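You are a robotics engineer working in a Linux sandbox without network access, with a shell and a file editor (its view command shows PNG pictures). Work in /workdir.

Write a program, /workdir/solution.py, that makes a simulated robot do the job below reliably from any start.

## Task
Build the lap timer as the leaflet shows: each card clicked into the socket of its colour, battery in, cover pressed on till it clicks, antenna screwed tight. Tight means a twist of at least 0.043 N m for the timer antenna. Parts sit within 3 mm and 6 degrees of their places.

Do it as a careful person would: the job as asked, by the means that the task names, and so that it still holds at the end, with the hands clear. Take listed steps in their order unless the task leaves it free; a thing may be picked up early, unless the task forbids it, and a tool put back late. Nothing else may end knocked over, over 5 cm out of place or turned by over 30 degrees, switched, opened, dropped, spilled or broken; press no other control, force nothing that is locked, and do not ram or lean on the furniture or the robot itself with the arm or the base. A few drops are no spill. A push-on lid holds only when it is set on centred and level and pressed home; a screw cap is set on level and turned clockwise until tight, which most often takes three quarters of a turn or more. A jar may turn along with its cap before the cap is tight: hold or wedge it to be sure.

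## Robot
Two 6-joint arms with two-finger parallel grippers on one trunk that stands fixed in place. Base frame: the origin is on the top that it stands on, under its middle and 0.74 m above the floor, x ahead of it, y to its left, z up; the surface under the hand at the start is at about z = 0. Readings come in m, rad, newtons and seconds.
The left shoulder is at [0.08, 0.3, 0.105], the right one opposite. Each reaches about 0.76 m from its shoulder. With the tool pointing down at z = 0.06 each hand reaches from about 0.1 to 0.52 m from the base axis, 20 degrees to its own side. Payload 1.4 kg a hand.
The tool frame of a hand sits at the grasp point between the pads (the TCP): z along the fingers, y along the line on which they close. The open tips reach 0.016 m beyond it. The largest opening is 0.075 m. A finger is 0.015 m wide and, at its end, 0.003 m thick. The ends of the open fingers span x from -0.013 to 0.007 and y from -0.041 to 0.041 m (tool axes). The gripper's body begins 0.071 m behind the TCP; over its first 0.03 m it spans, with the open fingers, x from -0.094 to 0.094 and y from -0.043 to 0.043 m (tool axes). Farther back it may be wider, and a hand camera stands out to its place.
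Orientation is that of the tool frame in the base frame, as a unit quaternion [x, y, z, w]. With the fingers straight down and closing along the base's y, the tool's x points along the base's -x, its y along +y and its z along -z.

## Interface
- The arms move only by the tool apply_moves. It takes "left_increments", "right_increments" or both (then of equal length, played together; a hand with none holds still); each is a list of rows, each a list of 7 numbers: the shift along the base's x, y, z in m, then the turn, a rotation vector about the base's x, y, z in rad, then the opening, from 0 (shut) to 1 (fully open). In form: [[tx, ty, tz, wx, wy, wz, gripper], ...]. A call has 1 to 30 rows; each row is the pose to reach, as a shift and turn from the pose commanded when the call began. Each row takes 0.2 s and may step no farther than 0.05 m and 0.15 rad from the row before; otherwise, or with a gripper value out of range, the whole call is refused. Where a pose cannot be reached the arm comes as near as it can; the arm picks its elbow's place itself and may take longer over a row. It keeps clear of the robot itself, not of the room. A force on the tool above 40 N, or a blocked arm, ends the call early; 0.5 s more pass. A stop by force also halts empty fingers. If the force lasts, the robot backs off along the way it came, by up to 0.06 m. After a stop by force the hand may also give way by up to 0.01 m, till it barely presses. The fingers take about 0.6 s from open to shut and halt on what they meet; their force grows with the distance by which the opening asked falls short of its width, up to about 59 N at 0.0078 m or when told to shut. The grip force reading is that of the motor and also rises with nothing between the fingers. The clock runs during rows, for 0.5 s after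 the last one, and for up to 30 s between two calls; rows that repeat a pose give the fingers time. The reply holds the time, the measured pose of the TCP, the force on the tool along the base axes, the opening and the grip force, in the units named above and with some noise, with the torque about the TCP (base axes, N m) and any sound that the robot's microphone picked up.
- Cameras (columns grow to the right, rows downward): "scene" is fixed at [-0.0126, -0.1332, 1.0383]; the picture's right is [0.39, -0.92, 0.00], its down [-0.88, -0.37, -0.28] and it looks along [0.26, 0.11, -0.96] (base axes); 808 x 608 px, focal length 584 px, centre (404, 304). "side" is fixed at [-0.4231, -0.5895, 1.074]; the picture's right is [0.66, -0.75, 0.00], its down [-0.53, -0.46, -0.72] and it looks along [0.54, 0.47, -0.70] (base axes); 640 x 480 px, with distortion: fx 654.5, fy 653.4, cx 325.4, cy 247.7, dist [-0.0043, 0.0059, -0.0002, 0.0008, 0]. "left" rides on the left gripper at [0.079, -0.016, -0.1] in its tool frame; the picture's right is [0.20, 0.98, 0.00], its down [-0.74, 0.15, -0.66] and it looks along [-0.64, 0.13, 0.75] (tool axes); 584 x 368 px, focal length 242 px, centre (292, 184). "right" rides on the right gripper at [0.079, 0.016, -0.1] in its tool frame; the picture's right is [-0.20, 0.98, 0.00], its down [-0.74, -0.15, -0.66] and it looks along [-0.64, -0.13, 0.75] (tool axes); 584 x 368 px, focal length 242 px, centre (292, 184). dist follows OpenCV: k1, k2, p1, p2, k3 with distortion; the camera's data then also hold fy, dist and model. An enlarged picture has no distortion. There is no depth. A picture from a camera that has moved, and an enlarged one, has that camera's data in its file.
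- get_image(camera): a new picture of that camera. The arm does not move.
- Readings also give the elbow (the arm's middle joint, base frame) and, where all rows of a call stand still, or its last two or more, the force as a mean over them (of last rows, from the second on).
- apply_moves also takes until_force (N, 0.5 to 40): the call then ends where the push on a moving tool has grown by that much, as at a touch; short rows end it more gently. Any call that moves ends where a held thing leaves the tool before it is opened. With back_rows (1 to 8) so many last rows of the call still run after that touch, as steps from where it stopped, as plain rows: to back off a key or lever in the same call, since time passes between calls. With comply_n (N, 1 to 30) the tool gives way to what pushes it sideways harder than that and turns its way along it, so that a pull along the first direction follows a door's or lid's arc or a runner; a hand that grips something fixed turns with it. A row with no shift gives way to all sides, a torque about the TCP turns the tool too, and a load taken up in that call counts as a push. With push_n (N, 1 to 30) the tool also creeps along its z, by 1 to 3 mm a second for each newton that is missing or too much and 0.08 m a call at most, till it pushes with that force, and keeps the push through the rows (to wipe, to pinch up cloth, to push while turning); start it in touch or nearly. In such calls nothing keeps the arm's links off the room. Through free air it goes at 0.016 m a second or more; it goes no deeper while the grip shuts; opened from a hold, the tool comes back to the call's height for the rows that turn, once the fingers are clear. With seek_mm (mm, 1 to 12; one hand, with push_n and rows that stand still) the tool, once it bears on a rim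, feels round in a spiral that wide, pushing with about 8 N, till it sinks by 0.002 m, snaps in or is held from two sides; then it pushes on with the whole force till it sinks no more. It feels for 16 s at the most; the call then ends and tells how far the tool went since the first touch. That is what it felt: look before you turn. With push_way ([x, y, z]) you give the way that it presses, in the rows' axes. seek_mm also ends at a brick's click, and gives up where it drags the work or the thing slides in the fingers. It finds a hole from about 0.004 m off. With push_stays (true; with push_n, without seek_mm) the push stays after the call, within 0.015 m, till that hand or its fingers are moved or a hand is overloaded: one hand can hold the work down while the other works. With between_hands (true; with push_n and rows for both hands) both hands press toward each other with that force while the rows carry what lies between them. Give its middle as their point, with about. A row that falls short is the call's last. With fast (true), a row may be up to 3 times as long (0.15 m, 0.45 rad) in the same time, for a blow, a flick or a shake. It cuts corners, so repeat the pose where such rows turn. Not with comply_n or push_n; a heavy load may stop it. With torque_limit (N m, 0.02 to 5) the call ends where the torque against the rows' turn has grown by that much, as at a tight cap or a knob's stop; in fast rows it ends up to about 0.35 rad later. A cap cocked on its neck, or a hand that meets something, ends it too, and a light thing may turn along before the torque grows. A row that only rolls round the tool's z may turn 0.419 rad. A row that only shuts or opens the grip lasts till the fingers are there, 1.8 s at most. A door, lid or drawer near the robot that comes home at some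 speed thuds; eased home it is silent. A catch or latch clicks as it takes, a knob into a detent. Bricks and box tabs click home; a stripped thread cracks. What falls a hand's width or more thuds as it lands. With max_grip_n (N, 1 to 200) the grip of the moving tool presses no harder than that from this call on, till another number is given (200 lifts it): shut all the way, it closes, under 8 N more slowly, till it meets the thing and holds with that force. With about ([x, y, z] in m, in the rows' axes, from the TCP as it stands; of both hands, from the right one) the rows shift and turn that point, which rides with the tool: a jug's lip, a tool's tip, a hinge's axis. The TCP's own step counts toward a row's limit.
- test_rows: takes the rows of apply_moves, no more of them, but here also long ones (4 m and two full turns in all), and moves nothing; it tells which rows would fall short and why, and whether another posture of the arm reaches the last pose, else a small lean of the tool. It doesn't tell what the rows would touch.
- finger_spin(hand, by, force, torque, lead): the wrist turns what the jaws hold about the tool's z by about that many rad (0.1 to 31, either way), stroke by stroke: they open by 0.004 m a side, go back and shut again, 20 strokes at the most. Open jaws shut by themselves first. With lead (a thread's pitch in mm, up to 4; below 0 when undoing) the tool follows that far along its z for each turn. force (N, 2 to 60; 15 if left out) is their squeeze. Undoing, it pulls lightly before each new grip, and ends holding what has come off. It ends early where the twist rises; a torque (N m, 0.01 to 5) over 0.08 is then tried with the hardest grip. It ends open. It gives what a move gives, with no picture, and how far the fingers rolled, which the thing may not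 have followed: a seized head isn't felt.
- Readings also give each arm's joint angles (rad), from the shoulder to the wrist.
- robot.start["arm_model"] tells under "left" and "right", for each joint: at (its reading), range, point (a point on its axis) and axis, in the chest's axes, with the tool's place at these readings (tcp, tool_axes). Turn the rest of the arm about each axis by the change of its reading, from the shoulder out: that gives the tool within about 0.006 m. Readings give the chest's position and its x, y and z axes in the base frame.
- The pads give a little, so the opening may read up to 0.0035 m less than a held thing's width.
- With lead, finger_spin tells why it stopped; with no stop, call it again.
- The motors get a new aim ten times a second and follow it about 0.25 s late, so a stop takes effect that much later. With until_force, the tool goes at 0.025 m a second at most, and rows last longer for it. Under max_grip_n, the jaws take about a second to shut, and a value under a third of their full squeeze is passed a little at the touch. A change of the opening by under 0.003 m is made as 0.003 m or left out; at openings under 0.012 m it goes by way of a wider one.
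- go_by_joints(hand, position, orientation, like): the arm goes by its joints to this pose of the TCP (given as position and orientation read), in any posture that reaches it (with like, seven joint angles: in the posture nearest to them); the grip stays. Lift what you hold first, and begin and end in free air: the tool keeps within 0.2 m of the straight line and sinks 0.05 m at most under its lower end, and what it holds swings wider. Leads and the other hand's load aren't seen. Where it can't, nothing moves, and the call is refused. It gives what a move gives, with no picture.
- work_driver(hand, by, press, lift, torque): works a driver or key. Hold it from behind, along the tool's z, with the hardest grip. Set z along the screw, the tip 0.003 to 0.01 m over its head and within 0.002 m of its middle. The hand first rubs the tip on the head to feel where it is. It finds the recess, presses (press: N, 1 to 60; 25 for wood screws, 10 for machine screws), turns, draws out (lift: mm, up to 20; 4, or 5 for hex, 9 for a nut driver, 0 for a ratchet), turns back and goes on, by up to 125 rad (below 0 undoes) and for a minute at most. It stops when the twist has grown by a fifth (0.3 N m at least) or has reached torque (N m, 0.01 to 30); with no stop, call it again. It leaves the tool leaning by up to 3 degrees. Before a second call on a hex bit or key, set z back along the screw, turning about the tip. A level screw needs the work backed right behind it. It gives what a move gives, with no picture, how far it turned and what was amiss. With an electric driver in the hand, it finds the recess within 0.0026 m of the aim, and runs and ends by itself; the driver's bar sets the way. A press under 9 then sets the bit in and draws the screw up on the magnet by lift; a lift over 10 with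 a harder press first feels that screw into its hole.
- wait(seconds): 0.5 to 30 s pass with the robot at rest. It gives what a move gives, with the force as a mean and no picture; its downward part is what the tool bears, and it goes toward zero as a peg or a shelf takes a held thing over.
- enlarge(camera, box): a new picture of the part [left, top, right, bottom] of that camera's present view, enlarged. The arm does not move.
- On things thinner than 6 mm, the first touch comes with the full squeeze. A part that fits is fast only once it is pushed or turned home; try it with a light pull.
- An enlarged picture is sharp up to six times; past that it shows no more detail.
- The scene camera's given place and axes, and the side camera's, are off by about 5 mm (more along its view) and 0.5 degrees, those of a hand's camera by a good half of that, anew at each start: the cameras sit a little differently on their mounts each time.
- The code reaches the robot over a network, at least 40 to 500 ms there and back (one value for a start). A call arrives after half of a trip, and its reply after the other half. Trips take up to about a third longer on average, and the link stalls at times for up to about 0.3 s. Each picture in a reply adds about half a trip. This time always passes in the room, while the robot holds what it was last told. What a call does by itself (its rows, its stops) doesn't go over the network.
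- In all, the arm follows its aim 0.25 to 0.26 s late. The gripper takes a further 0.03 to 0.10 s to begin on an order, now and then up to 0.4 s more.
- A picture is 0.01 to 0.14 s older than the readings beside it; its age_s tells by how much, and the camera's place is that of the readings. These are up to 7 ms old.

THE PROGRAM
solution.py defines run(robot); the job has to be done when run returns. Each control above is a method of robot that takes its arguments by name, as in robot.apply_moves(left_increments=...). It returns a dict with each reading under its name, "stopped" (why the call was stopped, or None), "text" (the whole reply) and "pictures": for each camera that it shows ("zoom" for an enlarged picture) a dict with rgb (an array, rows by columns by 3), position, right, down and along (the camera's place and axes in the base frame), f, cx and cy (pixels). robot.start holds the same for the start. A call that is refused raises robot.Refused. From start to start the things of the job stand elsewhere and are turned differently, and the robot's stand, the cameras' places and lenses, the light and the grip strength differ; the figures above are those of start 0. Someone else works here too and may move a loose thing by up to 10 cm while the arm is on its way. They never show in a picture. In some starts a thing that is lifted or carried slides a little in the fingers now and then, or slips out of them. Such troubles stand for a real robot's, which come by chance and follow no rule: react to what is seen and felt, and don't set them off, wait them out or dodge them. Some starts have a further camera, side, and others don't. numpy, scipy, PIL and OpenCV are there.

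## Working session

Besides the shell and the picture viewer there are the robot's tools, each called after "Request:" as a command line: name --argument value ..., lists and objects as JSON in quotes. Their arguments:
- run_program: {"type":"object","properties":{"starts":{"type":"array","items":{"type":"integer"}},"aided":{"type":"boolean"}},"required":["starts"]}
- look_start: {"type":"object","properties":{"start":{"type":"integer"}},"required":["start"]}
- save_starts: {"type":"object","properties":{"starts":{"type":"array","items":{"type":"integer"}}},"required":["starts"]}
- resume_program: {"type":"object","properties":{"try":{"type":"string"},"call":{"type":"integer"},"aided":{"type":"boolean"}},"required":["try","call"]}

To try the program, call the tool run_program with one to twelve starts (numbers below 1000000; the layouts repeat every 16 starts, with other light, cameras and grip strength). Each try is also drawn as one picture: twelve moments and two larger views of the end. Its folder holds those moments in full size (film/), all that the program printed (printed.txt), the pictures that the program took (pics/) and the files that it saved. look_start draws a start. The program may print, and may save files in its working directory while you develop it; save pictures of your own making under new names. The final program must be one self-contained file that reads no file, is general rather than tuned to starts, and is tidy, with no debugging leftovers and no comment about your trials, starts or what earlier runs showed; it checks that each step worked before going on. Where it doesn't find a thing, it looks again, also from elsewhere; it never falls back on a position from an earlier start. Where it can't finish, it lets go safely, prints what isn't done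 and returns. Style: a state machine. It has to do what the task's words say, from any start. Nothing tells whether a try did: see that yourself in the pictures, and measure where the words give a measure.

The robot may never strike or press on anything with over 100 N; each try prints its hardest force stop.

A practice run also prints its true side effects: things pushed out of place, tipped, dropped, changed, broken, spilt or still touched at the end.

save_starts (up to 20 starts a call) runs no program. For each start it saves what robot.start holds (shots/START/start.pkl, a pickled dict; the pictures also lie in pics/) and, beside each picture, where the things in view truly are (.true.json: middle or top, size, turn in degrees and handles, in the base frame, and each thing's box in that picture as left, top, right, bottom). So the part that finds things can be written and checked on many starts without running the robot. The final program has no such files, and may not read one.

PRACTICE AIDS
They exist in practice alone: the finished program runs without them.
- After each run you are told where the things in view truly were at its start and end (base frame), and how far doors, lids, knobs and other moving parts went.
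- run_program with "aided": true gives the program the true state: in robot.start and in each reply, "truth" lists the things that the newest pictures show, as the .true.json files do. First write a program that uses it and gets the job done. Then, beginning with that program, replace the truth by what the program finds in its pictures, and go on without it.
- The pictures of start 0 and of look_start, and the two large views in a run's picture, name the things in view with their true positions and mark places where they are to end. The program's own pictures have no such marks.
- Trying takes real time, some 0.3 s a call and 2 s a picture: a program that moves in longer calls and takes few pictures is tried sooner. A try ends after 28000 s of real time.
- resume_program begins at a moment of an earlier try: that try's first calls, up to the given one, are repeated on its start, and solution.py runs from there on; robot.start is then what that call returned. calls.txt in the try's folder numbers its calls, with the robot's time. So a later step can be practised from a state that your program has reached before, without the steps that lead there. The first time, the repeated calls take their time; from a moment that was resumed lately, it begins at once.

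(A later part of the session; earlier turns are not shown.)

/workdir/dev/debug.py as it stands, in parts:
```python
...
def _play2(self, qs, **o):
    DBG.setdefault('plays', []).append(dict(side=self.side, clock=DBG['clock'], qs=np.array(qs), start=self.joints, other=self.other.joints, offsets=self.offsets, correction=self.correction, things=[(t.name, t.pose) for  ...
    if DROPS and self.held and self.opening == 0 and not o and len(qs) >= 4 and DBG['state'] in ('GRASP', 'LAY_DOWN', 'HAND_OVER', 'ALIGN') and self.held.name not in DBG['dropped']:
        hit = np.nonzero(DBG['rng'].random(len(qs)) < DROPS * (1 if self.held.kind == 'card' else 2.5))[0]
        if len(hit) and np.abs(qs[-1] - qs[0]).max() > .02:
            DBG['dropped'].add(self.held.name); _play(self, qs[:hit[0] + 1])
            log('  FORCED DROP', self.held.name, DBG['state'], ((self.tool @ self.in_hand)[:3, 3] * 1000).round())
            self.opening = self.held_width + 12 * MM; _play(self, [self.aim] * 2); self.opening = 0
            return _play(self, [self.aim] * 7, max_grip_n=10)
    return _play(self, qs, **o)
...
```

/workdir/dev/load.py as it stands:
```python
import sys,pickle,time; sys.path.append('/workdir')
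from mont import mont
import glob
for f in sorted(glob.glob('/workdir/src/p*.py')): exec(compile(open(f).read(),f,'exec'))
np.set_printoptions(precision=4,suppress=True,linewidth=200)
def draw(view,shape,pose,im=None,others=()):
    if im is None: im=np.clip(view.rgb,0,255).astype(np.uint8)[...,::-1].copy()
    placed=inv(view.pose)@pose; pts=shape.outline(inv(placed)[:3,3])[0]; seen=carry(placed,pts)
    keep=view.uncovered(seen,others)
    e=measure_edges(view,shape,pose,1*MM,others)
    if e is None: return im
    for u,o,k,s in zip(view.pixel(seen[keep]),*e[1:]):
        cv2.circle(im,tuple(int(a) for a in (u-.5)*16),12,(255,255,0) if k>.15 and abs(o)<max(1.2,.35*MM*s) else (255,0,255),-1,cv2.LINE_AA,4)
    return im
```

```bash
cd /workdir; for r in 19 32 33 34 36 37 38 39 41 43 45 47; do echo "== $r"; grep "DROP\|!!\|GAVE" runs/026_start$r/log.txt | sed 's/  !! //; s/Trouble//; s/FORCED DROP/D/' | cut -c1-70 | uniq -c | awk '{$1=($1>1?$1"x":""); print}' | tr '\n' ';' ; echo; done
```

```text
== 19
 D yellow card ALIGN [335. 29. 72.]; ('the yellow card slipped from the left hand'); D green card LAY_DOWN [250. -6. 54.]; ('the green card slipped from the left hand');10x ('no hand can get at the blue card'); GAVE UP blue card; D white card HAND_OVER [285. -16. 80.]; ('the white card slipped from the right hand'); D battery ALIGN [184. 13. 65.]; ('the battery slipped from the left hand'); D cover GRASP [313. 81. 20.]; D antenna ALIGN [239. 404. 91.]; ('the antenna slipped from the left hand');
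== 32
 D red card LAY_DOWN [178. 88. 16.]; D yellow card GRASP [324. -60. 35.]; ('the yellow card slipped from the left hand'); Blocked('the left hand is blocked'); D green card GRASP [349. 171. 10.]; D blue card LAY_DOWN [190. 83. 36.]; ('the blue card slipped from the left hand'); D battery GRASP [122. -87. 14.]; D cover LAY_DOWN [ 402. -144. 58.]; ('the cover slipped from the right hand'); D antenna ALIGN [398. 235. 94.];2x ('the antenna slipped from the left hand');
== 33
 D red card HAND_OVER [297. 99. 97.]; ('the red card slipped from the right hand'); D yellow card LAY_DOWN [313. -33. 137.]; ('the yellow card slipped from the left hand'); D green card HAND_OVER [283. -15. 102.]; ('the green card slipped from the right hand'); D blue card HAND_OVER [249. -77. 49.]; ('the blue card slipped from the right hand'); D white card LAY_DOWN [240. 58. 80.]; ('the white card slipped from the left hand'); D battery ALIGN [197. 69. 70.]; ('the battery slipped from the left hand'); D cover LAY_DOWN [ 212. -110. 66.]; ('the cover slipped from the right hand'); D antenna GRASP [330. 241. 52.]; ('the antenna is not in sight');
== 34
 D red card HAND_OVER [294. -12. 70.]; ('the red card slipped from the right hand'); ('the red card did not go home'); D green card LAY_DOWN [323. 236. 116.]; ('the green card slipped from the left hand'); D white card LAY_DOWN [339. 162. 55.]; ('the white card slipped from the left hand'); D battery GRASP [301. 36. 13.]; D cover GRASP [ 105. -120. 54.]; ('the cover slipped from the left hand');2x ('the antenna is not in sight');
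== 36
 D yellow card ALIGN [378. 61. 70.]; ('the yellow card slipped from the left hand'); D green card GRASP [ 364. -123. 29.]; ('the green card slipped from the right hand'); D blue card LAY_DOWN [ 154. -122. 57.]; ('the blue card slipped from the right hand'); D white card HAND_OVER [302. 9. 71.]; ('the white card slipped from the right hand'); D battery GRASP [172. 64. 48.]; ('the battery slipped from the left hand'); D cover LAY_DOWN [ 390. -156. 64.]; ('the cover slipped from the right hand'); D antenna GRASP [428. 257. 63.]; ('the antenna slipped from the left hand');
== 37
 D red card ALIGN [192. 198. 58.];3x ('the red card is not seen in the hand'); ('the red card slipped from the left hand'); D yellow card LAY_DOWN [370. 56. 51.]; ('the yellow card slipped from the left hand'); D blue card LAY_DOWN [258. -75. 81.]; ('the blue card slipped from the left hand'); D battery GRASP [ 25. -118. 26.]; ('the battery slipped from the right hand'); D cover ALIGN [ 221. -107. 72.]; ('the cover slipped from the left hand');
== 38
 D red card LAY_DOWN [146. 91. 63.]; ('the red card slipped from the left hand'); D yellow card LAY_DOWN [466. -22. 70.]; ('the yellow card slipped from the right hand'); D green card LAY_DOWN [223. 149. 75.]; ('the green card slipped from the left hand'); D blue card GRASP [309. -69. 37.]; ('the blue card slipped from the right hand'); D white card GRASP [175. 89. 26.]; ('the white card slipped from the right hand'); D battery LAY_DOWN [ 132. -104. 28.]; ('the battery slipped from the right hand'); D cover LAY_DOWN [277. -94. 58.]; ('the cover slipped from the right hand'); D antenna ALIGN [292. 261. 112.]; ('the antenna slipped from the left hand');
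== 39
 D yellow card GRASP [416. 139. 43.]; ('the yellow card slipped from the left hand'); ('the right arm was stopped: stopped in row 11 (right hand): the force; ('the right arm was stopped: stopped in row 14 (right hand): the force; ('the right arm was stopped: stopped in row 13 (right hand): the arm w; ('the right arm was stopped: stopped in row 14 (right hand): the force; ('the right arm was stopped: stopped in row 13 (right hand): the force; ('the right arm was stopped: stopped in row 14 (right hand): the force; ('the right arm was stopped: stopped in row 13 (right hand): the force; GAVE UP green card; D blue card GRASP [360. -64. 11.]; D white card GRASP [389. 49. 34.]; ('the white card slipped from the left hand'); D battery ALIGN [184. 130. 90.]; ('the battery slipped from the left hand'); ('the battery stands on the rim of its bay'); ('the battery did not go home'); ('the battery stands on the rim of its bay'); D cover ALIGN [236. 150. 82.]; ('the cover slipped from the left hand'); ('the right arm was stopped: stopped in row 24 (right hand): the arm w;3x ('the cover is not in sight');
== 41
 D red card LAY_DOWN [293. 48. 52.]; ('the red card slipped from the left hand'); D yellow card ALIGN [216. 172. 73.]; ('the yellow card slipped from the left hand');4x ('no hand can get at the yellow card');
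== 43
 D red card GRASP [216. -64. 28.]; ('the red card slipped from the right hand'); D yellow card LAY_DOWN [367. 274. 100.]; ('the yellow card slipped from the left hand'); D green card GRASP [325. -70. 9.]; D blue card GRASP [279. -45. 27.]; ('the blue card slipped from the right hand'); D white card LAY_DOWN [366. -24. 51.]; ('the white card slipped from the left hand'); D battery GRASP [138. -29. 51.]; ('the battery slipped from the left hand'); D cover ALIGN [183. -73. 82.]; ('the cover slipped from the left hand'); D antenna ALIGN [199. 251. 92.]; ('the antenna slipped from the left hand');
== 45
 D red card LAY_DOWN [289. -64. 48.]; ('the red card slipped from the left hand'); D yellow card HAND_OVER [353. -3. 56.];2x ('the yellow card slipped from the right hand'); D green card GRASP [443. 263. 43.]; ('the green card slipped from the left hand'); D blue card GRASP [153. -63. 32.]; ('the blue card slipped from the right hand'); D white card GRASP [385. 57. 27.]; ('the white card slipped from the left hand'); D battery LAY_DOWN [393. -48. 57.]; ('the battery slipped from the right hand'); D cover LAY_DOWN [ 344. -137. 69.]; ('the cover slipped from the right hand'); D antenna ALIGN [311. 262. 106.]; ('the antenna slipped from the left hand'); ('the antenna is not in sight');
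== 47
 D red card LAY_DOWN [403. 65. 58.]; ('the red card slipped from the left hand'); ('the right arm did not get where it should'); D yellow card ALIGN [321. 91. 69.]; ('the yellow card slipped from the left hand'); D green card LAY_DOWN [167. 187. 58.]; ('the green card slipped from the left hand'); D blue card GRASP [347. 446. 11.]; D white card LAY_DOWN [313. 50. 52.]; ('the white card slipped from the left hand'); D battery ALIGN [263. 138. 75.]; ('the battery slipped from the left hand'); D cover ALIGN [244. 289. 60.]; ('the cover is not seen in the hand'); D antenna GRASP [335. 371. 79.]; ('the antenna slipped from the left hand');
```

```bash
cd /workdir; for r in 33 34 45; do echo "== $r"; awk '/APPROACH antenna/{f=1} f' runs/026_start$r/log.txt | cut -c1-170 | grep -v "q 0\.[0-3]" | head -32; tail -n 30 runs/026_start$r/printed.txt | grep -i antenna | cut -c1-200; done
```

```text
== 33
APPROACH antenna call=627 t=958 real=1588
    grip plan left score 10.0 direct True open 0.031 tilt 0 [0.331 0.242 0.081] None
      fit#161 [168] antenna q 0.81 n 103 moved [-0.4 -1.   0.5  4.3 -0.  -2.3] at [329.7 242.3  45.5] 1.1s
    grip plan left score 9.8 direct True open 0.031 tilt 4 [0.331 0.239 0.081] None
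      fit#162 [169] antenna q 0.81 n 105 moved [-0.3  0.7 -3.2  3.2  0.8  4. ] at [329.9 240.2  41.8] 2.6s
    grip plan left score 9.9 direct True open 0.031 tilt 0 [0.331 0.242 0.081] None
GRASP antenna call=634 t=968 real=1616
    grip left 0 -> 0.0155 21.1
  FORCED DROP antenna GRASP [330. 241.  52.]
      fit#163 [170] antenna q 0.56 n 65 moved [ 0.5 -3.5 -4.5  6.2 -0.2 -0.1] at [331.9 239.3  49. ] 3.0s
ALIGN antenna call=642 t=982 real=1637
      fit#164 [171] antenna q 0.48 n 58 moved [ 0.3 -1.6 -0.9 -2.5 -0.3 -0.1] at [202.  256.8  87.6] 1.0s
      fit#165 [174] timer q 0.83 n 101 moved [-0.4 -0.8 -0.7  0.   0.1 -0.1] at [197.8 147.1   1.3] 0.7s
      fit#166 [172, 173, 174] antenna q 0.58 n 178 moved [-0.3  2.7 -7.4 -3.3 -0.2  0.1] at [201.7 255.5  70.5] 7.0s
      fit#167 [177] timer q 0.81 n 101 moved [-0.6 -0.3 -0.1 -0.   0.2 -0.2] at [198.3 147.2   1.9] 1.0s
      fit#168 [175, 176, 177] antenna q 0.60 n 185 moved [-0.1 -0.2 -0.4  0.  -0.2  0.1] at [200.5 256.1  73.5] 6.6s
SET_ON antenna call=657 t=1000 real=1691
   pushed [ 0.3 -0.2  2.8  0.  -0.1  0.1] [1.5, -0.8, 4.8]
SCREW antenna call=659 t=1003 real=1696
    note left 1024.5 ['fingers rolled: 1.92', 'strokes: 2', 'stopped: the grip shut on nothing'] the grip shut on nothing
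   spun [ 3.  -0.1  5.9  1.9  0.1 70.5] [0.4, 0.3, 1.9] [0.0, 0.02, 0.05] 0.0
    grip left 0.04 -> 0.04 0.0
    note left 1063.0 ['fingers rolled: 4.503', 'strokes: 3'] None
   spun [ -0.5  -4.9   0.5  -0.9  -0.4 -76.8] [1.1, -0.4, 0.9] [-0.01, -0.04, 0.02] 0.0683
    grip left 0.04 -> 0.0403 0.0
    note left 1093.6 ['fingers rolled: 1.92', 'strokes: 2', 'stopped: the grip shut on nothing'] the grip shut on nothing
   spun [ 2.1  1.   5.   1.8 -0.  70.8] [-0.3, -0.3, 2.0] [0.02, -0.02, 0.03] 0.0006
    grip left 0.04 -> 0.0396 0.2
    note left 1132.0 ['fingers rolled: 4.503', 'strokes: 3'] None
   spun [  0.4  -3.9   1.3   0.3  -0.7 -83.7] [0.8, -0.1, 0.0] [0.0, -0.02, 0.0] 0.0685
    grip left 0.04 -> 0.0415 0.0
    note left 1161.1 ['fingers rolled: 1.92', 'strokes: 2', 'stopped: the grip shut on nothing'] the grip shut on nothing
Trying again, as the antenna is not in sight.
== 34
Trying again, as the antenna is not in sight.
Trying again, as the antenna is not in sight.
== 45
APPROACH antenna call=660 t=1333 real=2189
    grip plan left score 10.0 direct True open 0.031 tilt 0 [0.37  0.354 0.081] None
      fit#246 [189] antenna q 0.74 n 94 moved [ 1.2 -1.5  1.3  2.9  2.5 -1.7] at [369.7 352.2  46.3] 2.4s
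      fit#247 [189] antenna q 0.76 n 97 moved [-0.7 -1.8  4.   1.5  0.7  0.1] at [370.1 351.8  45. ] 2.3s
    grip plan left score 9.9 direct True open 0.031 tilt 0 [0.37  0.354 0.081] None
GRASP antenna call=664 t=1339 real=2208
    grip left 0 -> 0.0158 22.0
      fit#248 [190] antenna q 0.74 n 71 moved [ 0.2  0.6  0.4  1.6  0.  -0. ] at [370.  353.2  80.4] 1.6s
ALIGN antenna call=671 t=1353 real=2224
  FORCED DROP antenna ALIGN [311. 262. 106.]
  !! Trouble('the antenna slipped from the left hand')
RECOVER antenna call=674 t=1364 real=2238
    grip left 0.016 -> 0.0161 0.0
FIND antenna call=675 t=1365 real=2240
      fit#329 [234] antenna q 0.47 n 63 moved [-3.7  3.8  0.4 -4.2 -3.3  0.6] at [337.2 219.1   3.7] 2.7s
      fit#330 [234] antenna q 0.43 n 56 moved [-1.8  1.4 -1.   0.9 -0.9  1.1] at [336.5 218.8   5.5] 3.1s
  !! Trouble('the antenna is not in sight')
RECOVER antenna call=791 t=1945 real=3785
FIND antenna call=791 t=1945 real=3785
      fit#480 [300] antenna q 0.59 n 10 moved [ 2.3 -5.6 -3.5 -5.2 -2.4 -0.2] at [ 359.7 -290.4   41.5] 1.3s
end real 4208
Trying again, as the antenna slipped from the left hand.
Trying again, as the antenna is not in sight.
```

```bash
cd /workdir; grep -n "\[23[2-5]\]" runs/026_start45/log.txt | cut -c1-150; grep -n "\[19[1-9]\]" runs/026_start45/log.txt | cut -c1-150 | head -20; python3 dev/show.py 026_start45 329 v191 v192 v233
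```

```text
606:      fit#325 [232] antenna q 0.06 n 7 moved [0.2 0.9 0.1 2.3 1.6 0.2] at [ 99.9 402.6  45.1] 2.0s
607:      fit#326 [232] antenna q 0.21 n 21 moved [-1.5  3.8 -0.6 -0.1 -0.4  0. ] at [ 87.1 409.9   5.8] 2.6s
608:      fit#327 [232] antenna q 0.19 n 23 moved [-1.3  1.5 -0.6 -5.9 -1.7  0. ] at [ 99.3 409.9   6. ] 2.4s
609:      fit#328 [234] antenna q 0.05 n 6 moved [ 1.9 -0.2  0.6  0.  -0.   0.4] at [330.8 225.9  45.6] 3.3s
610:      fit#329 [234] antenna q 0.47 n 63 moved [-3.7  3.8  0.4 -4.2 -3.3  0.6] at [337.2 219.1   3.7] 2.7s
611:      fit#330 [234] antenna q 0.43 n 56 moved [-1.8  1.4 -1.   0.9 -0.9  1.1] at [336.5 218.8   5.5] 3.1s
612:      fit#331 [235] antenna q 0.09 n 12 moved [ 1.4 -5.4 -0.2  7.5  2.6 -0. ] at [327.4 169.6  44.8] 1.9s
613:      fit#332 [235] antenna q 0.04 n 5 moved [-0.9  0.2 -0.9  0.2 -0.8 -0. ] at [337.8 162.2   6.3] 2.3s
614:      fit#333 [235] antenna q 0.05 n 7 moved [ 0.1  1.1 -1.1 -0.9  0.7  0. ] at [335.1 158.    7.3] 1.4s
530:      fit#249 [192] antenna q 0.06 n 8 moved [ 1.4 -0.3  0.9 -0.9 -1.5 -0. ] at [ 381.4 -445.    45.9] 1.7s
531:      fit#250 [192] antenna q 0.22 n 30 moved [ 0.8 -1.3  3.1  5.   3.1 -0.4] at [ 389.1 -458.4    8.2] 2.8s
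532:      fit#251 [193] antenna q 0.08 n 10 moved [ 1.7 -0.9  1.5 -0.9 -0.5 -0. ] at [ 354.7 -466.6   46.5] 2.1s
533:      fit#252 [193] antenna q 0.05 n 7 moved [-0.2 -0.  -0.2  0.1  0.1  0. ] at [ 367.8 -468.8    7.1] 1.6s
534:      fit#253 [194] antenna q 0.20 n 26 moved [-1.6  4.9 -4.7  4.1  2.5 -0.7] at [ 347.8 -412.6   40.3] 1.4s
535:      fit#254 [194] antenna q 0.04 n 6 moved [-0.1 -1.1  1.3  0.3 -2.3  0. ] at [ 359.3 -427.5   44.9] 2.6s
536:      fit#255 [195] antenna q 0.08 n 10 moved [ 2.6 -0.4  1.3 -3.7  1.4 -0. ] at [ 314.2 -383.6   46.3] 3.7s
537:      fit#256 [195] antenna q 0.14 n 20 moved [ 0.5  0.8 -2.1  0.   2.3 -0.2] at [ 321.  -380.9    7.7] 3.8s
538:      fit#257 [196] antenna q 0.07 n 9 moved [ 0.5  0.9 -0.5 -0.1 -1.1 -0.1] at [ 309.4 -423.3   44.5] 2.6s
539:      fit#258 [196] antenna q 0.09 n 13 moved [-0.4  0.7 -0.6 -0.3  0.   0.1] at [ 308.8 -425.6   44.5] 3.1s
540:      fit#259 [197] antenna q 0.21 n 27 moved [-4.8 -1.8 -1.1  2.4  2.8  0.6] at [ 324.2 -488.5   43.9] 2.6s
541:      fit#260 [197] antenna q 0.09 n 12 moved [-0.4  1.  -0.3 -1.6 -0.7 -0.7] at [ 312.6 -467.5    6.9] 3.6s
542:      fit#261 [199] antenna q 0.08 n 8 moved [ 1.1  0.4  2.7  1.5 -0.7 -0.4] at [ 365.3 -414.3   47.7] 2.1s
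543:      fit#262 [199] antenna q 0.17 n 15 moved [-6.2 -7.7  3.5 -2.1  2.4  0.4] at [ 368.1 -404.5    1.3] 2.5s
```

View /workdir/pics/a.png

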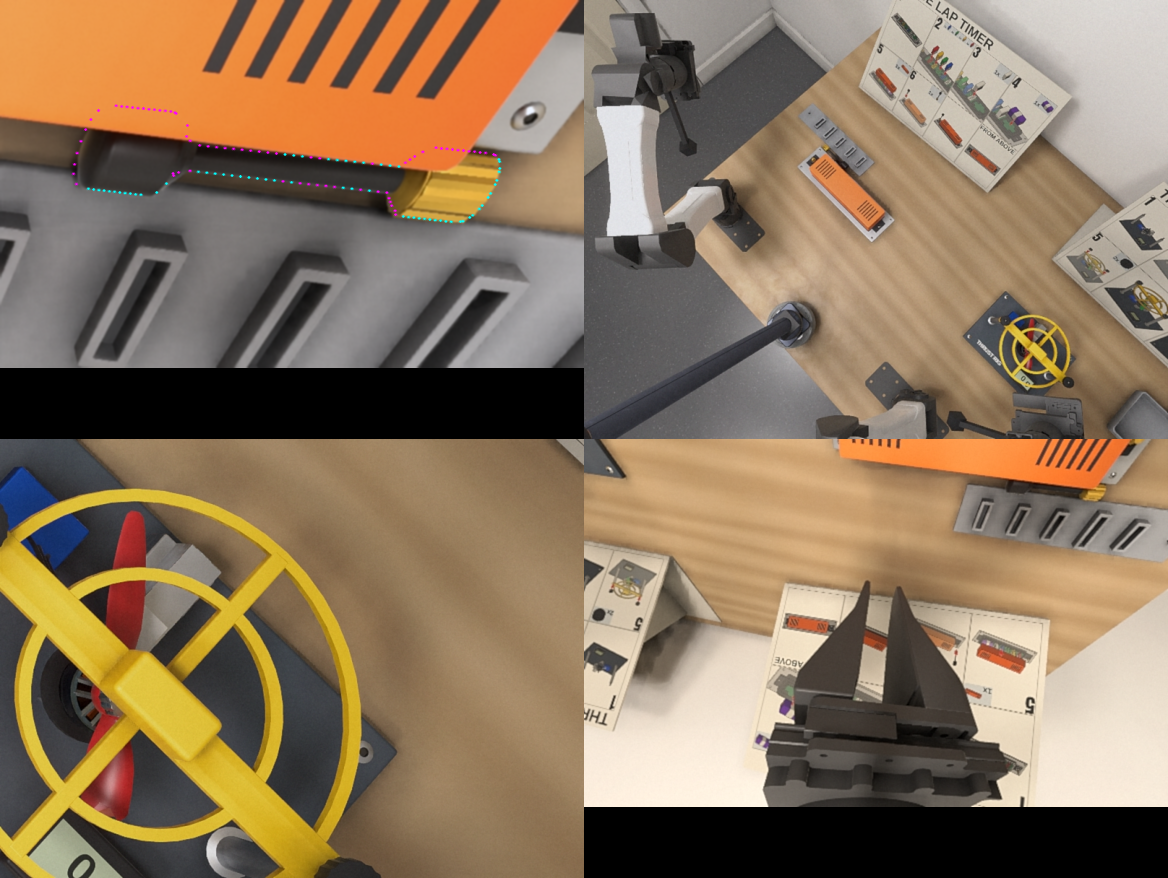

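```bash
cd /workdir; grep -c slipped runs/02[0-5]*/log.txt | awk -F: '$2>0' | tr '\n' ' '; ls -d runs/02[0-5]* | wc -l; echo; awk '/FORCED DROP red/{f=1} f' runs/026_start37/log.txt | cut -c1-190 | head -42; grep "yellow card q 0.[6-9]" runs/026_start41/log.txt | tail -4 | cut -c1-150
```

```text
runs/020_start10/log.txt:3 runs/020_start15/log.txt:1 runs/025_start16/log.txt:1 runs/025_start21/log.txt:1 24

  FORCED DROP red card ALIGN [192. 198.  58.]
      fit#48 [53] timer q 0.61 n 245 moved [ 0.3  0.5 -0.9  0.1  0.2 -0.1] at [192.  130.4   1.1] 0.2s
      fit#49 [54] timer q 0.65 n 245 moved [ 0.9 -0.6 -0.5  0.1  0.4 -0.3] at [190.9 129.9   1.5] 0.3s
      fit#50 [53, 54] red card q 0.09 n 13 moved [-0.4  0.9  0.  -0.1  0.1 -0.1] at [191.3 198.2  58.1] 2.0s
      fit#51 [53, 54] red card q 0.11 n 18 moved [-0.4  0.3  0.5 -0.1 -0.1 -1.1] at [188.5 197.8  57.6] 1.6s
      fit#52 [53, 54] red card q 0.07 n 10 moved [-2.   0.1 -0.   0.   0.  -2.4] at [191.8 198.3  60.8] 1.6s
      fit#53 [53, 54] red card q 0.08 n 16 moved [-0.3 -0.7  1.4 -0.9 -0.1  1.7] at [185.5 196.8  58.7] 1.5s
      fit#54 [53, 54] red card q 0.10 n 13 moved [ 2.3 -0.6  0.7 -0.3  0.5  2.4] at [195.1 197.5  58.6] 1.1s
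  !! Trouble('the red card is not seen in the hand')
RECOVER red card call=119 t=188 real=349
ALIGN red card call=120 t=196 real=357
      fit#55 [55] red card q 0.17 n 8 moved [-0.2  0.9  0.1 -0.1  0.1 -0.2] at [192.6 198.7  86.8] 0.5s
      fit#56 [56] timer q 0.59 n 231 moved [ 0.3 -0.1 -0.3  0.1  0.  -0.1] at [191.3 130.4   1.7] 0.2s
      fit#57 [57] timer q 0.63 n 235 moved [-0.1  0.1 -0.1  0.   0.  -0. ] at [191.6 130.9   1.9] 0.2s
      fit#58 [56, 57] red card q 0.09 n 13 moved [-0.6  0.8 -0.2  0.   0.2  0.1] at [192.  197.5  55.6] 1.6s
      fit#59 [56, 57] red card q 0.11 n 18 moved [-0.5  0.2  0.2 -0.1 -0.  -0.9] at [189.2 197.1  55. ] 1.1s
      fit#60 [56, 57] red card q 0.11 n 15 moved [-2.   0.1 -0.3  0.2  0.2 -4.5] at [192.5 197.6  58.1] 0.8s
      fit#61 [56, 57] red card q 0.08 n 13 moved [ 0.2  2.3  1.  -0.5 -0.2  1.2] at [188.  196.3  53.5] 1.2s
      fit#62 [56, 57] red card q 0.08 n 10 moved [ 0.1 -1.1  0.2 -0.1  0.3  1.7] at [193.9 197.1  57.3] 1.0s
  !! Trouble('the red card is not seen in the hand')
RECOVER red card call=125 t=199 real=372
ALIGN red card call=126 t=206 real=380
      fit#63 [58] red card q 0.17 n 8 moved [-0.4  1.2 -0.  -0.1  0.1 -0.1] at [192.8 198.4  84.3] 0.5s
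      fit#64 [59] timer q 0.60 n 231 moved [-0.2 -0.  -0.2  0.   0.   0. ] at [191.4 130.9   1.8] 0.5s
      fit#65 [60] timer q 0.62 n 231 moved [ 0.1  0.1 -0.2 -0.  -0.  -0. ] at [191.6 130.6   1.8] 0.4s
      fit#66 [59, 60] red card q 0.09 n 13 moved [-0.7  0.7  0.  -0.1  0.1  0.1] at [191.2 197.7  55.9] 1.0s
      fit#67 [59, 60] red card q 0.12 n 19 moved [-0.3  0.5  0.4 -0.1 -0.1 -1.5] at [188.8 197.3  54.9] 0.8s
      fit#68 [59, 60] red card q 0.13 n 17 moved [-1.9 -0.2 -0.1  0.1  0.  -5.3] at [191.7 197.8  58. ] 1.1s
      fit#69 [59, 60] red card q 0.06 n 10 moved [ 0.5 -1.   0.3 -0.1 -0.1 -0.5] at [184.9 197.4  55.7] 0.8s
      fit#70 [59, 60] red card q 0.09 n 11 moved [ 1.5 -0.2  0.8 -0.4  0.5  2.1] at [194.9 197.   57. ] 0.7s
  !! Trouble('the red card is not seen in the hand')
RECOVER red card call=131 t=209 real=393
LAY_DOWN red card call=132 t=215 real=399
      fit#71 [61] red card q 0.19 n 8 moved [-1.4  1.8 -0.5  0.2  0.3 -0. ] at [104.3  27.   58.5] 0.3s
    note left 231.9 ['stopped in row 2 (left hand): the held thing left the tool; the commanded pose is now the measured one'] stopped in row 2 (left hand): the held thing left the tool; the
  !! Trouble('the red card slipped from the left hand')
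RECOVER red card call=137 t=232 real=426
    grip left 0.016 -> 0.016 0.0
FIND red card call=139 t=235 real=429
      fit#72 [63] red card q 1.00 n 156 moved [-0.1 -0.3 -7.1 -0.9  1.   5. ] at [103.8   1.2  -1.6] 0.0s
APPROACH red card call=144 t=244 real=443
    grip plan right score 5.1 direct False open 0.044 tilt 12 [ 0.103 -0.     0.018] None
      fit#911 [273] yellow card q 0.64 n 61 moved [ 0.  -0.8 -0.9  0.3  2.1 -0.1] at [ 181.3 -323.4   13. ] 2.5s
      fit#935 [277] yellow card q 0.60 n 61 moved [ 0.1 -0.8 -0.9  0.4  2.3 -0.6] at [ 181.7 -322.2   12.9] 3.7s
      fit#1175 [329] yellow card q 0.63 n 88 moved [  5.4   0.4   1.5  -1.  -11.2  -3.5] at [177.8 144.7   9.6] 1.9s
      fit#1187 [331] yellow card q 0.78 n 83 moved [  6.    2.4   1.6  -0.5 -11.4  -3.4] at [177.2 144.4   9.1] 1.0s
```

```bash
cd /workdir; grep -B8 -A12 "Blocked" runs/026_start32/log.txt | cut -c1-230; echo; grep -B6 -A3 "did not get" runs/026_start47/log.txt | cut -c1-260;  echo; grep -B12 -A12 "cover is not seen" runs/026_start47/log.txt | cut -c1-200
```

```text
      fit#72 [76, 77] yellow card q 0.59 n 141 moved [ 0.4 -0.4  0.   0.3 -0.1  0. ] at [292.5 184.8  35.7] 5.9s
   check 0.5850622406639004 [ 0.4 -0.4  0.   0.3 -0.1  0. ]
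CHOOSE yellow card call=223 t=416 real=678
APPROACH green card call=226 t=427 real=689
    grip plan left score 4.7 direct False open 0.048 tilt 12 [0.349 0.174 0.018] None
      fit#73 [79] green card q 0.99 n 154 moved [-0.2  0.3 -0.2  0.6 -0.  -2.3] at [351.5 169.9   5.3] 0.1s
    grip plan left score 4.7 direct False open 0.048 tilt 12 [0.349 0.174 0.018] None
GRASP green card call=230 t=432 real=699
  !! Blocked('the left hand is blocked')
RECOVER green card call=240 t=444 real=712
FIND green card call=241 t=445 real=713
      fit#74 [81] green card q 0.88 n 138 moved [ 0.3 -2.  -6.3 -0.1 -0.8 -1.9] at [352.9 170.8  -0.8] 0.1s
APPROACH green card call=244 t=448 real=722
    grip plan left score 4.2 direct False open 0.048 tilt 24 [0.347 0.173 0.019] None
      fit#75 [82] green card q 0.95 n 148 moved [-0.1  0.3 -0.2  0.3  0.6 -2.3] at [351.6 170.    5.3] 0.0s
    grip plan left score 4.2 direct False open 0.048 tilt 24 [0.347 0.173 0.019] None
GRASP green card call=248 t=454 real=731
    grip left 0 -> 0.0334 26.9
  FORCED DROP green card GRASP [349. 171.  10.]
      fit#76 [83] green card q 0.57 n 78 moved [ 1.8  6.3 -2.7  2.   0.3  0. ] at [343.6 171.7  10.1] 1.3s
LAY_DOWN green card call=257 t=469 real=746

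      fit#42 [48] red card q 0.85 n 105 moved [ 0.2  0.3  1.1  0.1  0.3 -0. ] at [258.9 -26.7  41.7] 0.0s
LAY_DOWN red card call=114 t=220 real=350
      fit#43 [49] red card q 1.00 n 123 moved [-0.   0.   0.1 -0.1 -0.6  0.1] at [248.6 -54.9  40.2] 0.0s
    grip left 0.044 -> 0.044 0.0
APPROACH red card call=124 t=236 real=370
    grip plan right score 9.9 direct True open 0.044 tilt 0 [ 0.255 -0.054  0.018] None
  !! Trouble('the right arm did not get where it should')
RECOVER red card call=131 t=250 real=390
FIND red card call=131 t=250 real=390
      fit#44 [51] red card q 0.88 n 137 moved [-0.4  1.4 -8.5 -1.   2.2 -6.3] at [248.3 -52.7  -3. ] 0.0s

    grip left 0 -> 0.0536 25.7
      fit#160 [161] cover q 1.00 n 203 moved [-0.9 -0.1  1.4  0.3  0.7 -0. ] at [129.6  -1.8  56.2] 0.2s
ALIGN cover call=602 t=1100 real=1639
      fit#161 [162] cover q 1.00 n 212 moved [ 0.  -0.1  0.  -0.  -0.1  0. ] at [245.1 285.4  85.8] 0.2s
  FORCED DROP cover ALIGN [244. 289.  60.]
      fit#162 [165] timer q 0.00 n 0 moved [0. 0. 0. 0. 0. 0.] at [244.7 297.1   2. ] 2.1s
      fit#163 [166] timer q 0.41 n 77 moved [-1.8  0.1  0.1 -0.2 -0.2 -0.1] at [244.8 298.9   2.1] 4.9s
      fit#164 [163, 164, 166] cover q 0.28 n 140 moved [ 0.7 -0.7 -6.9 -0.7 -0.9 -0.4] at [242.9 288.3  51.9] 5.7s
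      fit#165 [163, 164, 166] cover q 0.23 n 88 moved [-3.4 -0.2 -0.3 -0.3  4.6  0.4] at [242.5 285.4  57.5] 3.0s
      fit#166 [163, 164, 166] cover q 0.20 n 46 moved [ 2.4 -0.4  0.2 -1.1 -0.7 -0.6] at [242.6 289.2  58.2] 2.8s
      fit#167 [163, 164, 166] cover q 0.24 n 33 moved [-0.1  0.1  0.7 -0.1  2.2  0.2] at [242.2 288.5  59.9] 3.6s
      fit#168 [163, 164, 166] cover q 0.20 n 22 moved [ 2.4 -0.1  0.7 -0.5 -6.7  0.2] at [242.3 288.4  58.2] 3.2s
  !! Trouble('the cover is not seen in the hand')
RECOVER cover call=613 t=1117 real=1705
ALIGN cover call=614 t=1137 real=1732
      fit#169 [167] cover q 0.37 n 67 moved [-1.9 -0.3 -7.3  0.1  9.8 -0.5] at [240.3 286.1  79.9] 1.7s
      fit#170 [170] timer q 1.00 n 8 moved [-0.   0.4 -0.1  0.  -0.  -0.1] at [245.1 297.1   1.9] 0.2s
      fit#171 [171] timer q 0.41 n 84 moved [-0.3  0.2 -0.4 -0.1 -0.  -0. ] at [244.9 297.3   1.6] 3.3s
      fit#172 [168, 169, 171] cover q 0.44 n 196 moved [  2.   -0.8 -14.2  -0.9  -3.5  -0.1] at [245.7 289.9  40.8] 4.8s
      fit#173 [174] timer q 1.00 n 10 moved [ 0.1 -0.3  0.2 -0.  -0.  -0.1] at [244.4 296.9   2.2] 0.4s
      fit#174 [175] timer q 0.48 n 79 moved [ 0.   0.1 -0.1 -0.1  0.   0. ] at [244.8 297.1   1.9] 0.2s
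      fit#175 [172, 173, 175] cover q 0.59 n 333 moved [ 0.4 -0.2 -4.4  0.6  2.2  0.2] at [245.3 288.8  42.2] 3.0s
      fit#176 [178] timer q 0.00 n 0 moved [ 0.  0.  0.  0. -0.  0.] at [244.7 297.1   2. ] 2.6s
      fit#177 [179] timer q 0.48 n 77 moved [ 0.1  0.  -0.1 -0.1 -0.  -0. ] at [244.7 297.    1.9] 0.2s
      fit#178 [176, 177, 179] cover q 0.58 n 323 moved [-0.9  0.5 -0.3  0.1  0.2  0. ] at [242.8 285.5  45.6] 2.6s
```

```bash
cd /workdir; grep -n "note" runs/026_start32/log.txt | grep -iv "snap\|rolled\|left the tool" | cut -c1-330; cat dev/plays.py | head -20; python3 dev/plays.py 026_start32 431 445 | cut -c1-200; python3 dev/show.py 026_start32 73 74;  grep -n "" runs/026_start32/calls.txt | sed -n 228,243p | cut -c1-200
```

```text
53:    note left 160.9 ['stopped in row 1 (left hand): the force on the tool passed its limit at 40 N (the readings are from after the stop); the commanded pose is now the measured one'] stopped in row 1 (left hand): the force on the tool passed its limit at 40 N (the readings are from after the stop); the commanded pose is now 
# usage: plays.py run t0 t1 : tool poses, aim and reached
exec(open('/workdir/dev/load.py').read())
run=glob.glob('/workdir/runs/*'+sys.argv[1])[-1]; t0,t1=map(float,sys.argv[2:4])
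P=pickle.load(open(run+'/plays.pkl','rb')); A={}
for s in ('left','right'):
    a=Arm.__new__(Arm); a.sign=1 if s=='left' else -1; A[s]=a
np.set_printoptions(precision=1,suppress=True,linewidth=200)
for p in P:
    if t0<=p['clock']<=t1:
        a=A[p['side']]; T=lambda q:(p['correction']@a.forward(q+p['offsets']))
        print('%.1f'%p['clock'],p['side'],len(p['qs']),'at',T(p['start'])[:3,3]*1000,'aim',T(p['qs'][-1])[:3,3]*1000,'lead mrad',(p['qs'][-1]-p['start'])*1000,'open %.0f'%(p['opening']*1000), 'q', (p['start']*10).round(0)/10)
431.6 left 3 at [347.9 174.1  57.9] aim [347.4 174.4  32.2] lead mrad [  6.3  32.4  65.7 -91.   11.2   1.5] open 48 q [0.4 0.2 1.8 0.9 1.7 0.6]
434.5 left 2 at [348.5 174.7  34.8] aim [346.6 173.4  15.9] lead mrad [  7.6  31.5  40.  -60.3   1.7   0.4] open 48 q [0.4 0.2 1.9 0.9 1.7 0.6]
435.7 left 1 at [350.1 172.7  21.7] aim [345.9 175.2  12.6] lead mrad [ -6.3  16.9  17.4 -10.8  -9.   -0.3] open 48 q [0.4 0.3 1.9 0.8 1.7 0.6]
436.7 left 1 at [351.6 173.3  21.5] aim [341.9 175.3   9.6] lead mrad [ -0.9  21.1  23.6  -1.2 -13.5   0.4] open 48 q [0.4 0.3 1.9 0.8 1.7 0.6]
437.7 left 1 at [352.2 174.   20.5] aim [340.  176.1   8.3] lead mrad [ -4.4  24.5  21.   10.7 -25.2  -0.2] open 48 q [0.4 0.3 1.9 0.8 1.7 0.6]
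438.7 left 1 at [352.5 175.2  20.6] aim [339.2 176.1   8.3] lead mrad [ -0.4  24.6  21.2  12.3 -26.6   0.2] open 48 q [0.4 0.3 1.9 0.8 1.7 0.6]
439.7 left 1 at [352.1 175.1  20.5] aim [339.1 175.7   8.3] lead mrad [ -0.6  24.8  20.6  11.6 -28.6  -0.4] open 48 q [0.4 0.3 1.9 0.8 1.7 0.6]
440.7 left 1 at [352.4 175.5  20.1] aim [344.4 173.3  12.1] lead mrad [ -0.2  24.4   2.7  14.  -31.3  -0. ] open 48 q [0.4 0.3 1.9 0.8 1.7 0.6]
441.8 left 1 at [352.1 175.   20.3] aim [345. 174.  11.] lead mrad [ -5.2  22.7  11.2   1.2 -32.3  -0.1] open 48 q [0.4 0.3 1.9 0.8 1.7 0.6]
442.8 left 1 at [353.3 175.   20.1] aim [341.8 174.6  10.1] lead mrad [ -1.1  22.3  14.4  13.7 -32.5  -5.6] open 48 q [0.4 0.3 1.9 0.8 1.7 0.6]
443.8 left 4 at [352.5 175.4  20.1] aim [352.6 174.7  53.7] lead mrad [ -0.3 -44.7 -85.  124.2  -1.8   0.1] open 48 q [0.4 0.3 1.9 0.8 1.7 0.6]
228:228 431.6 s apply_moves
229:229 431.9 s enlarge
230:230 433.1 s test_rows
231:231 434.5 s apply_moves
232:232 435.7 s apply_moves
233:233 436.7 s apply_moves
234:234 437.7 s apply_moves
235:235 438.7 s apply_moves
236:236 439.7 s apply_moves
237:237 440.7 s apply_moves
238:238 441.8 s apply_moves
239:239 442.8 s apply_moves
240:240 443.8 s apply_moves
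241:241 445.4 s apply_moves
242:242 448.2 s apply_moves
243:243 448.5 s enlarge
```

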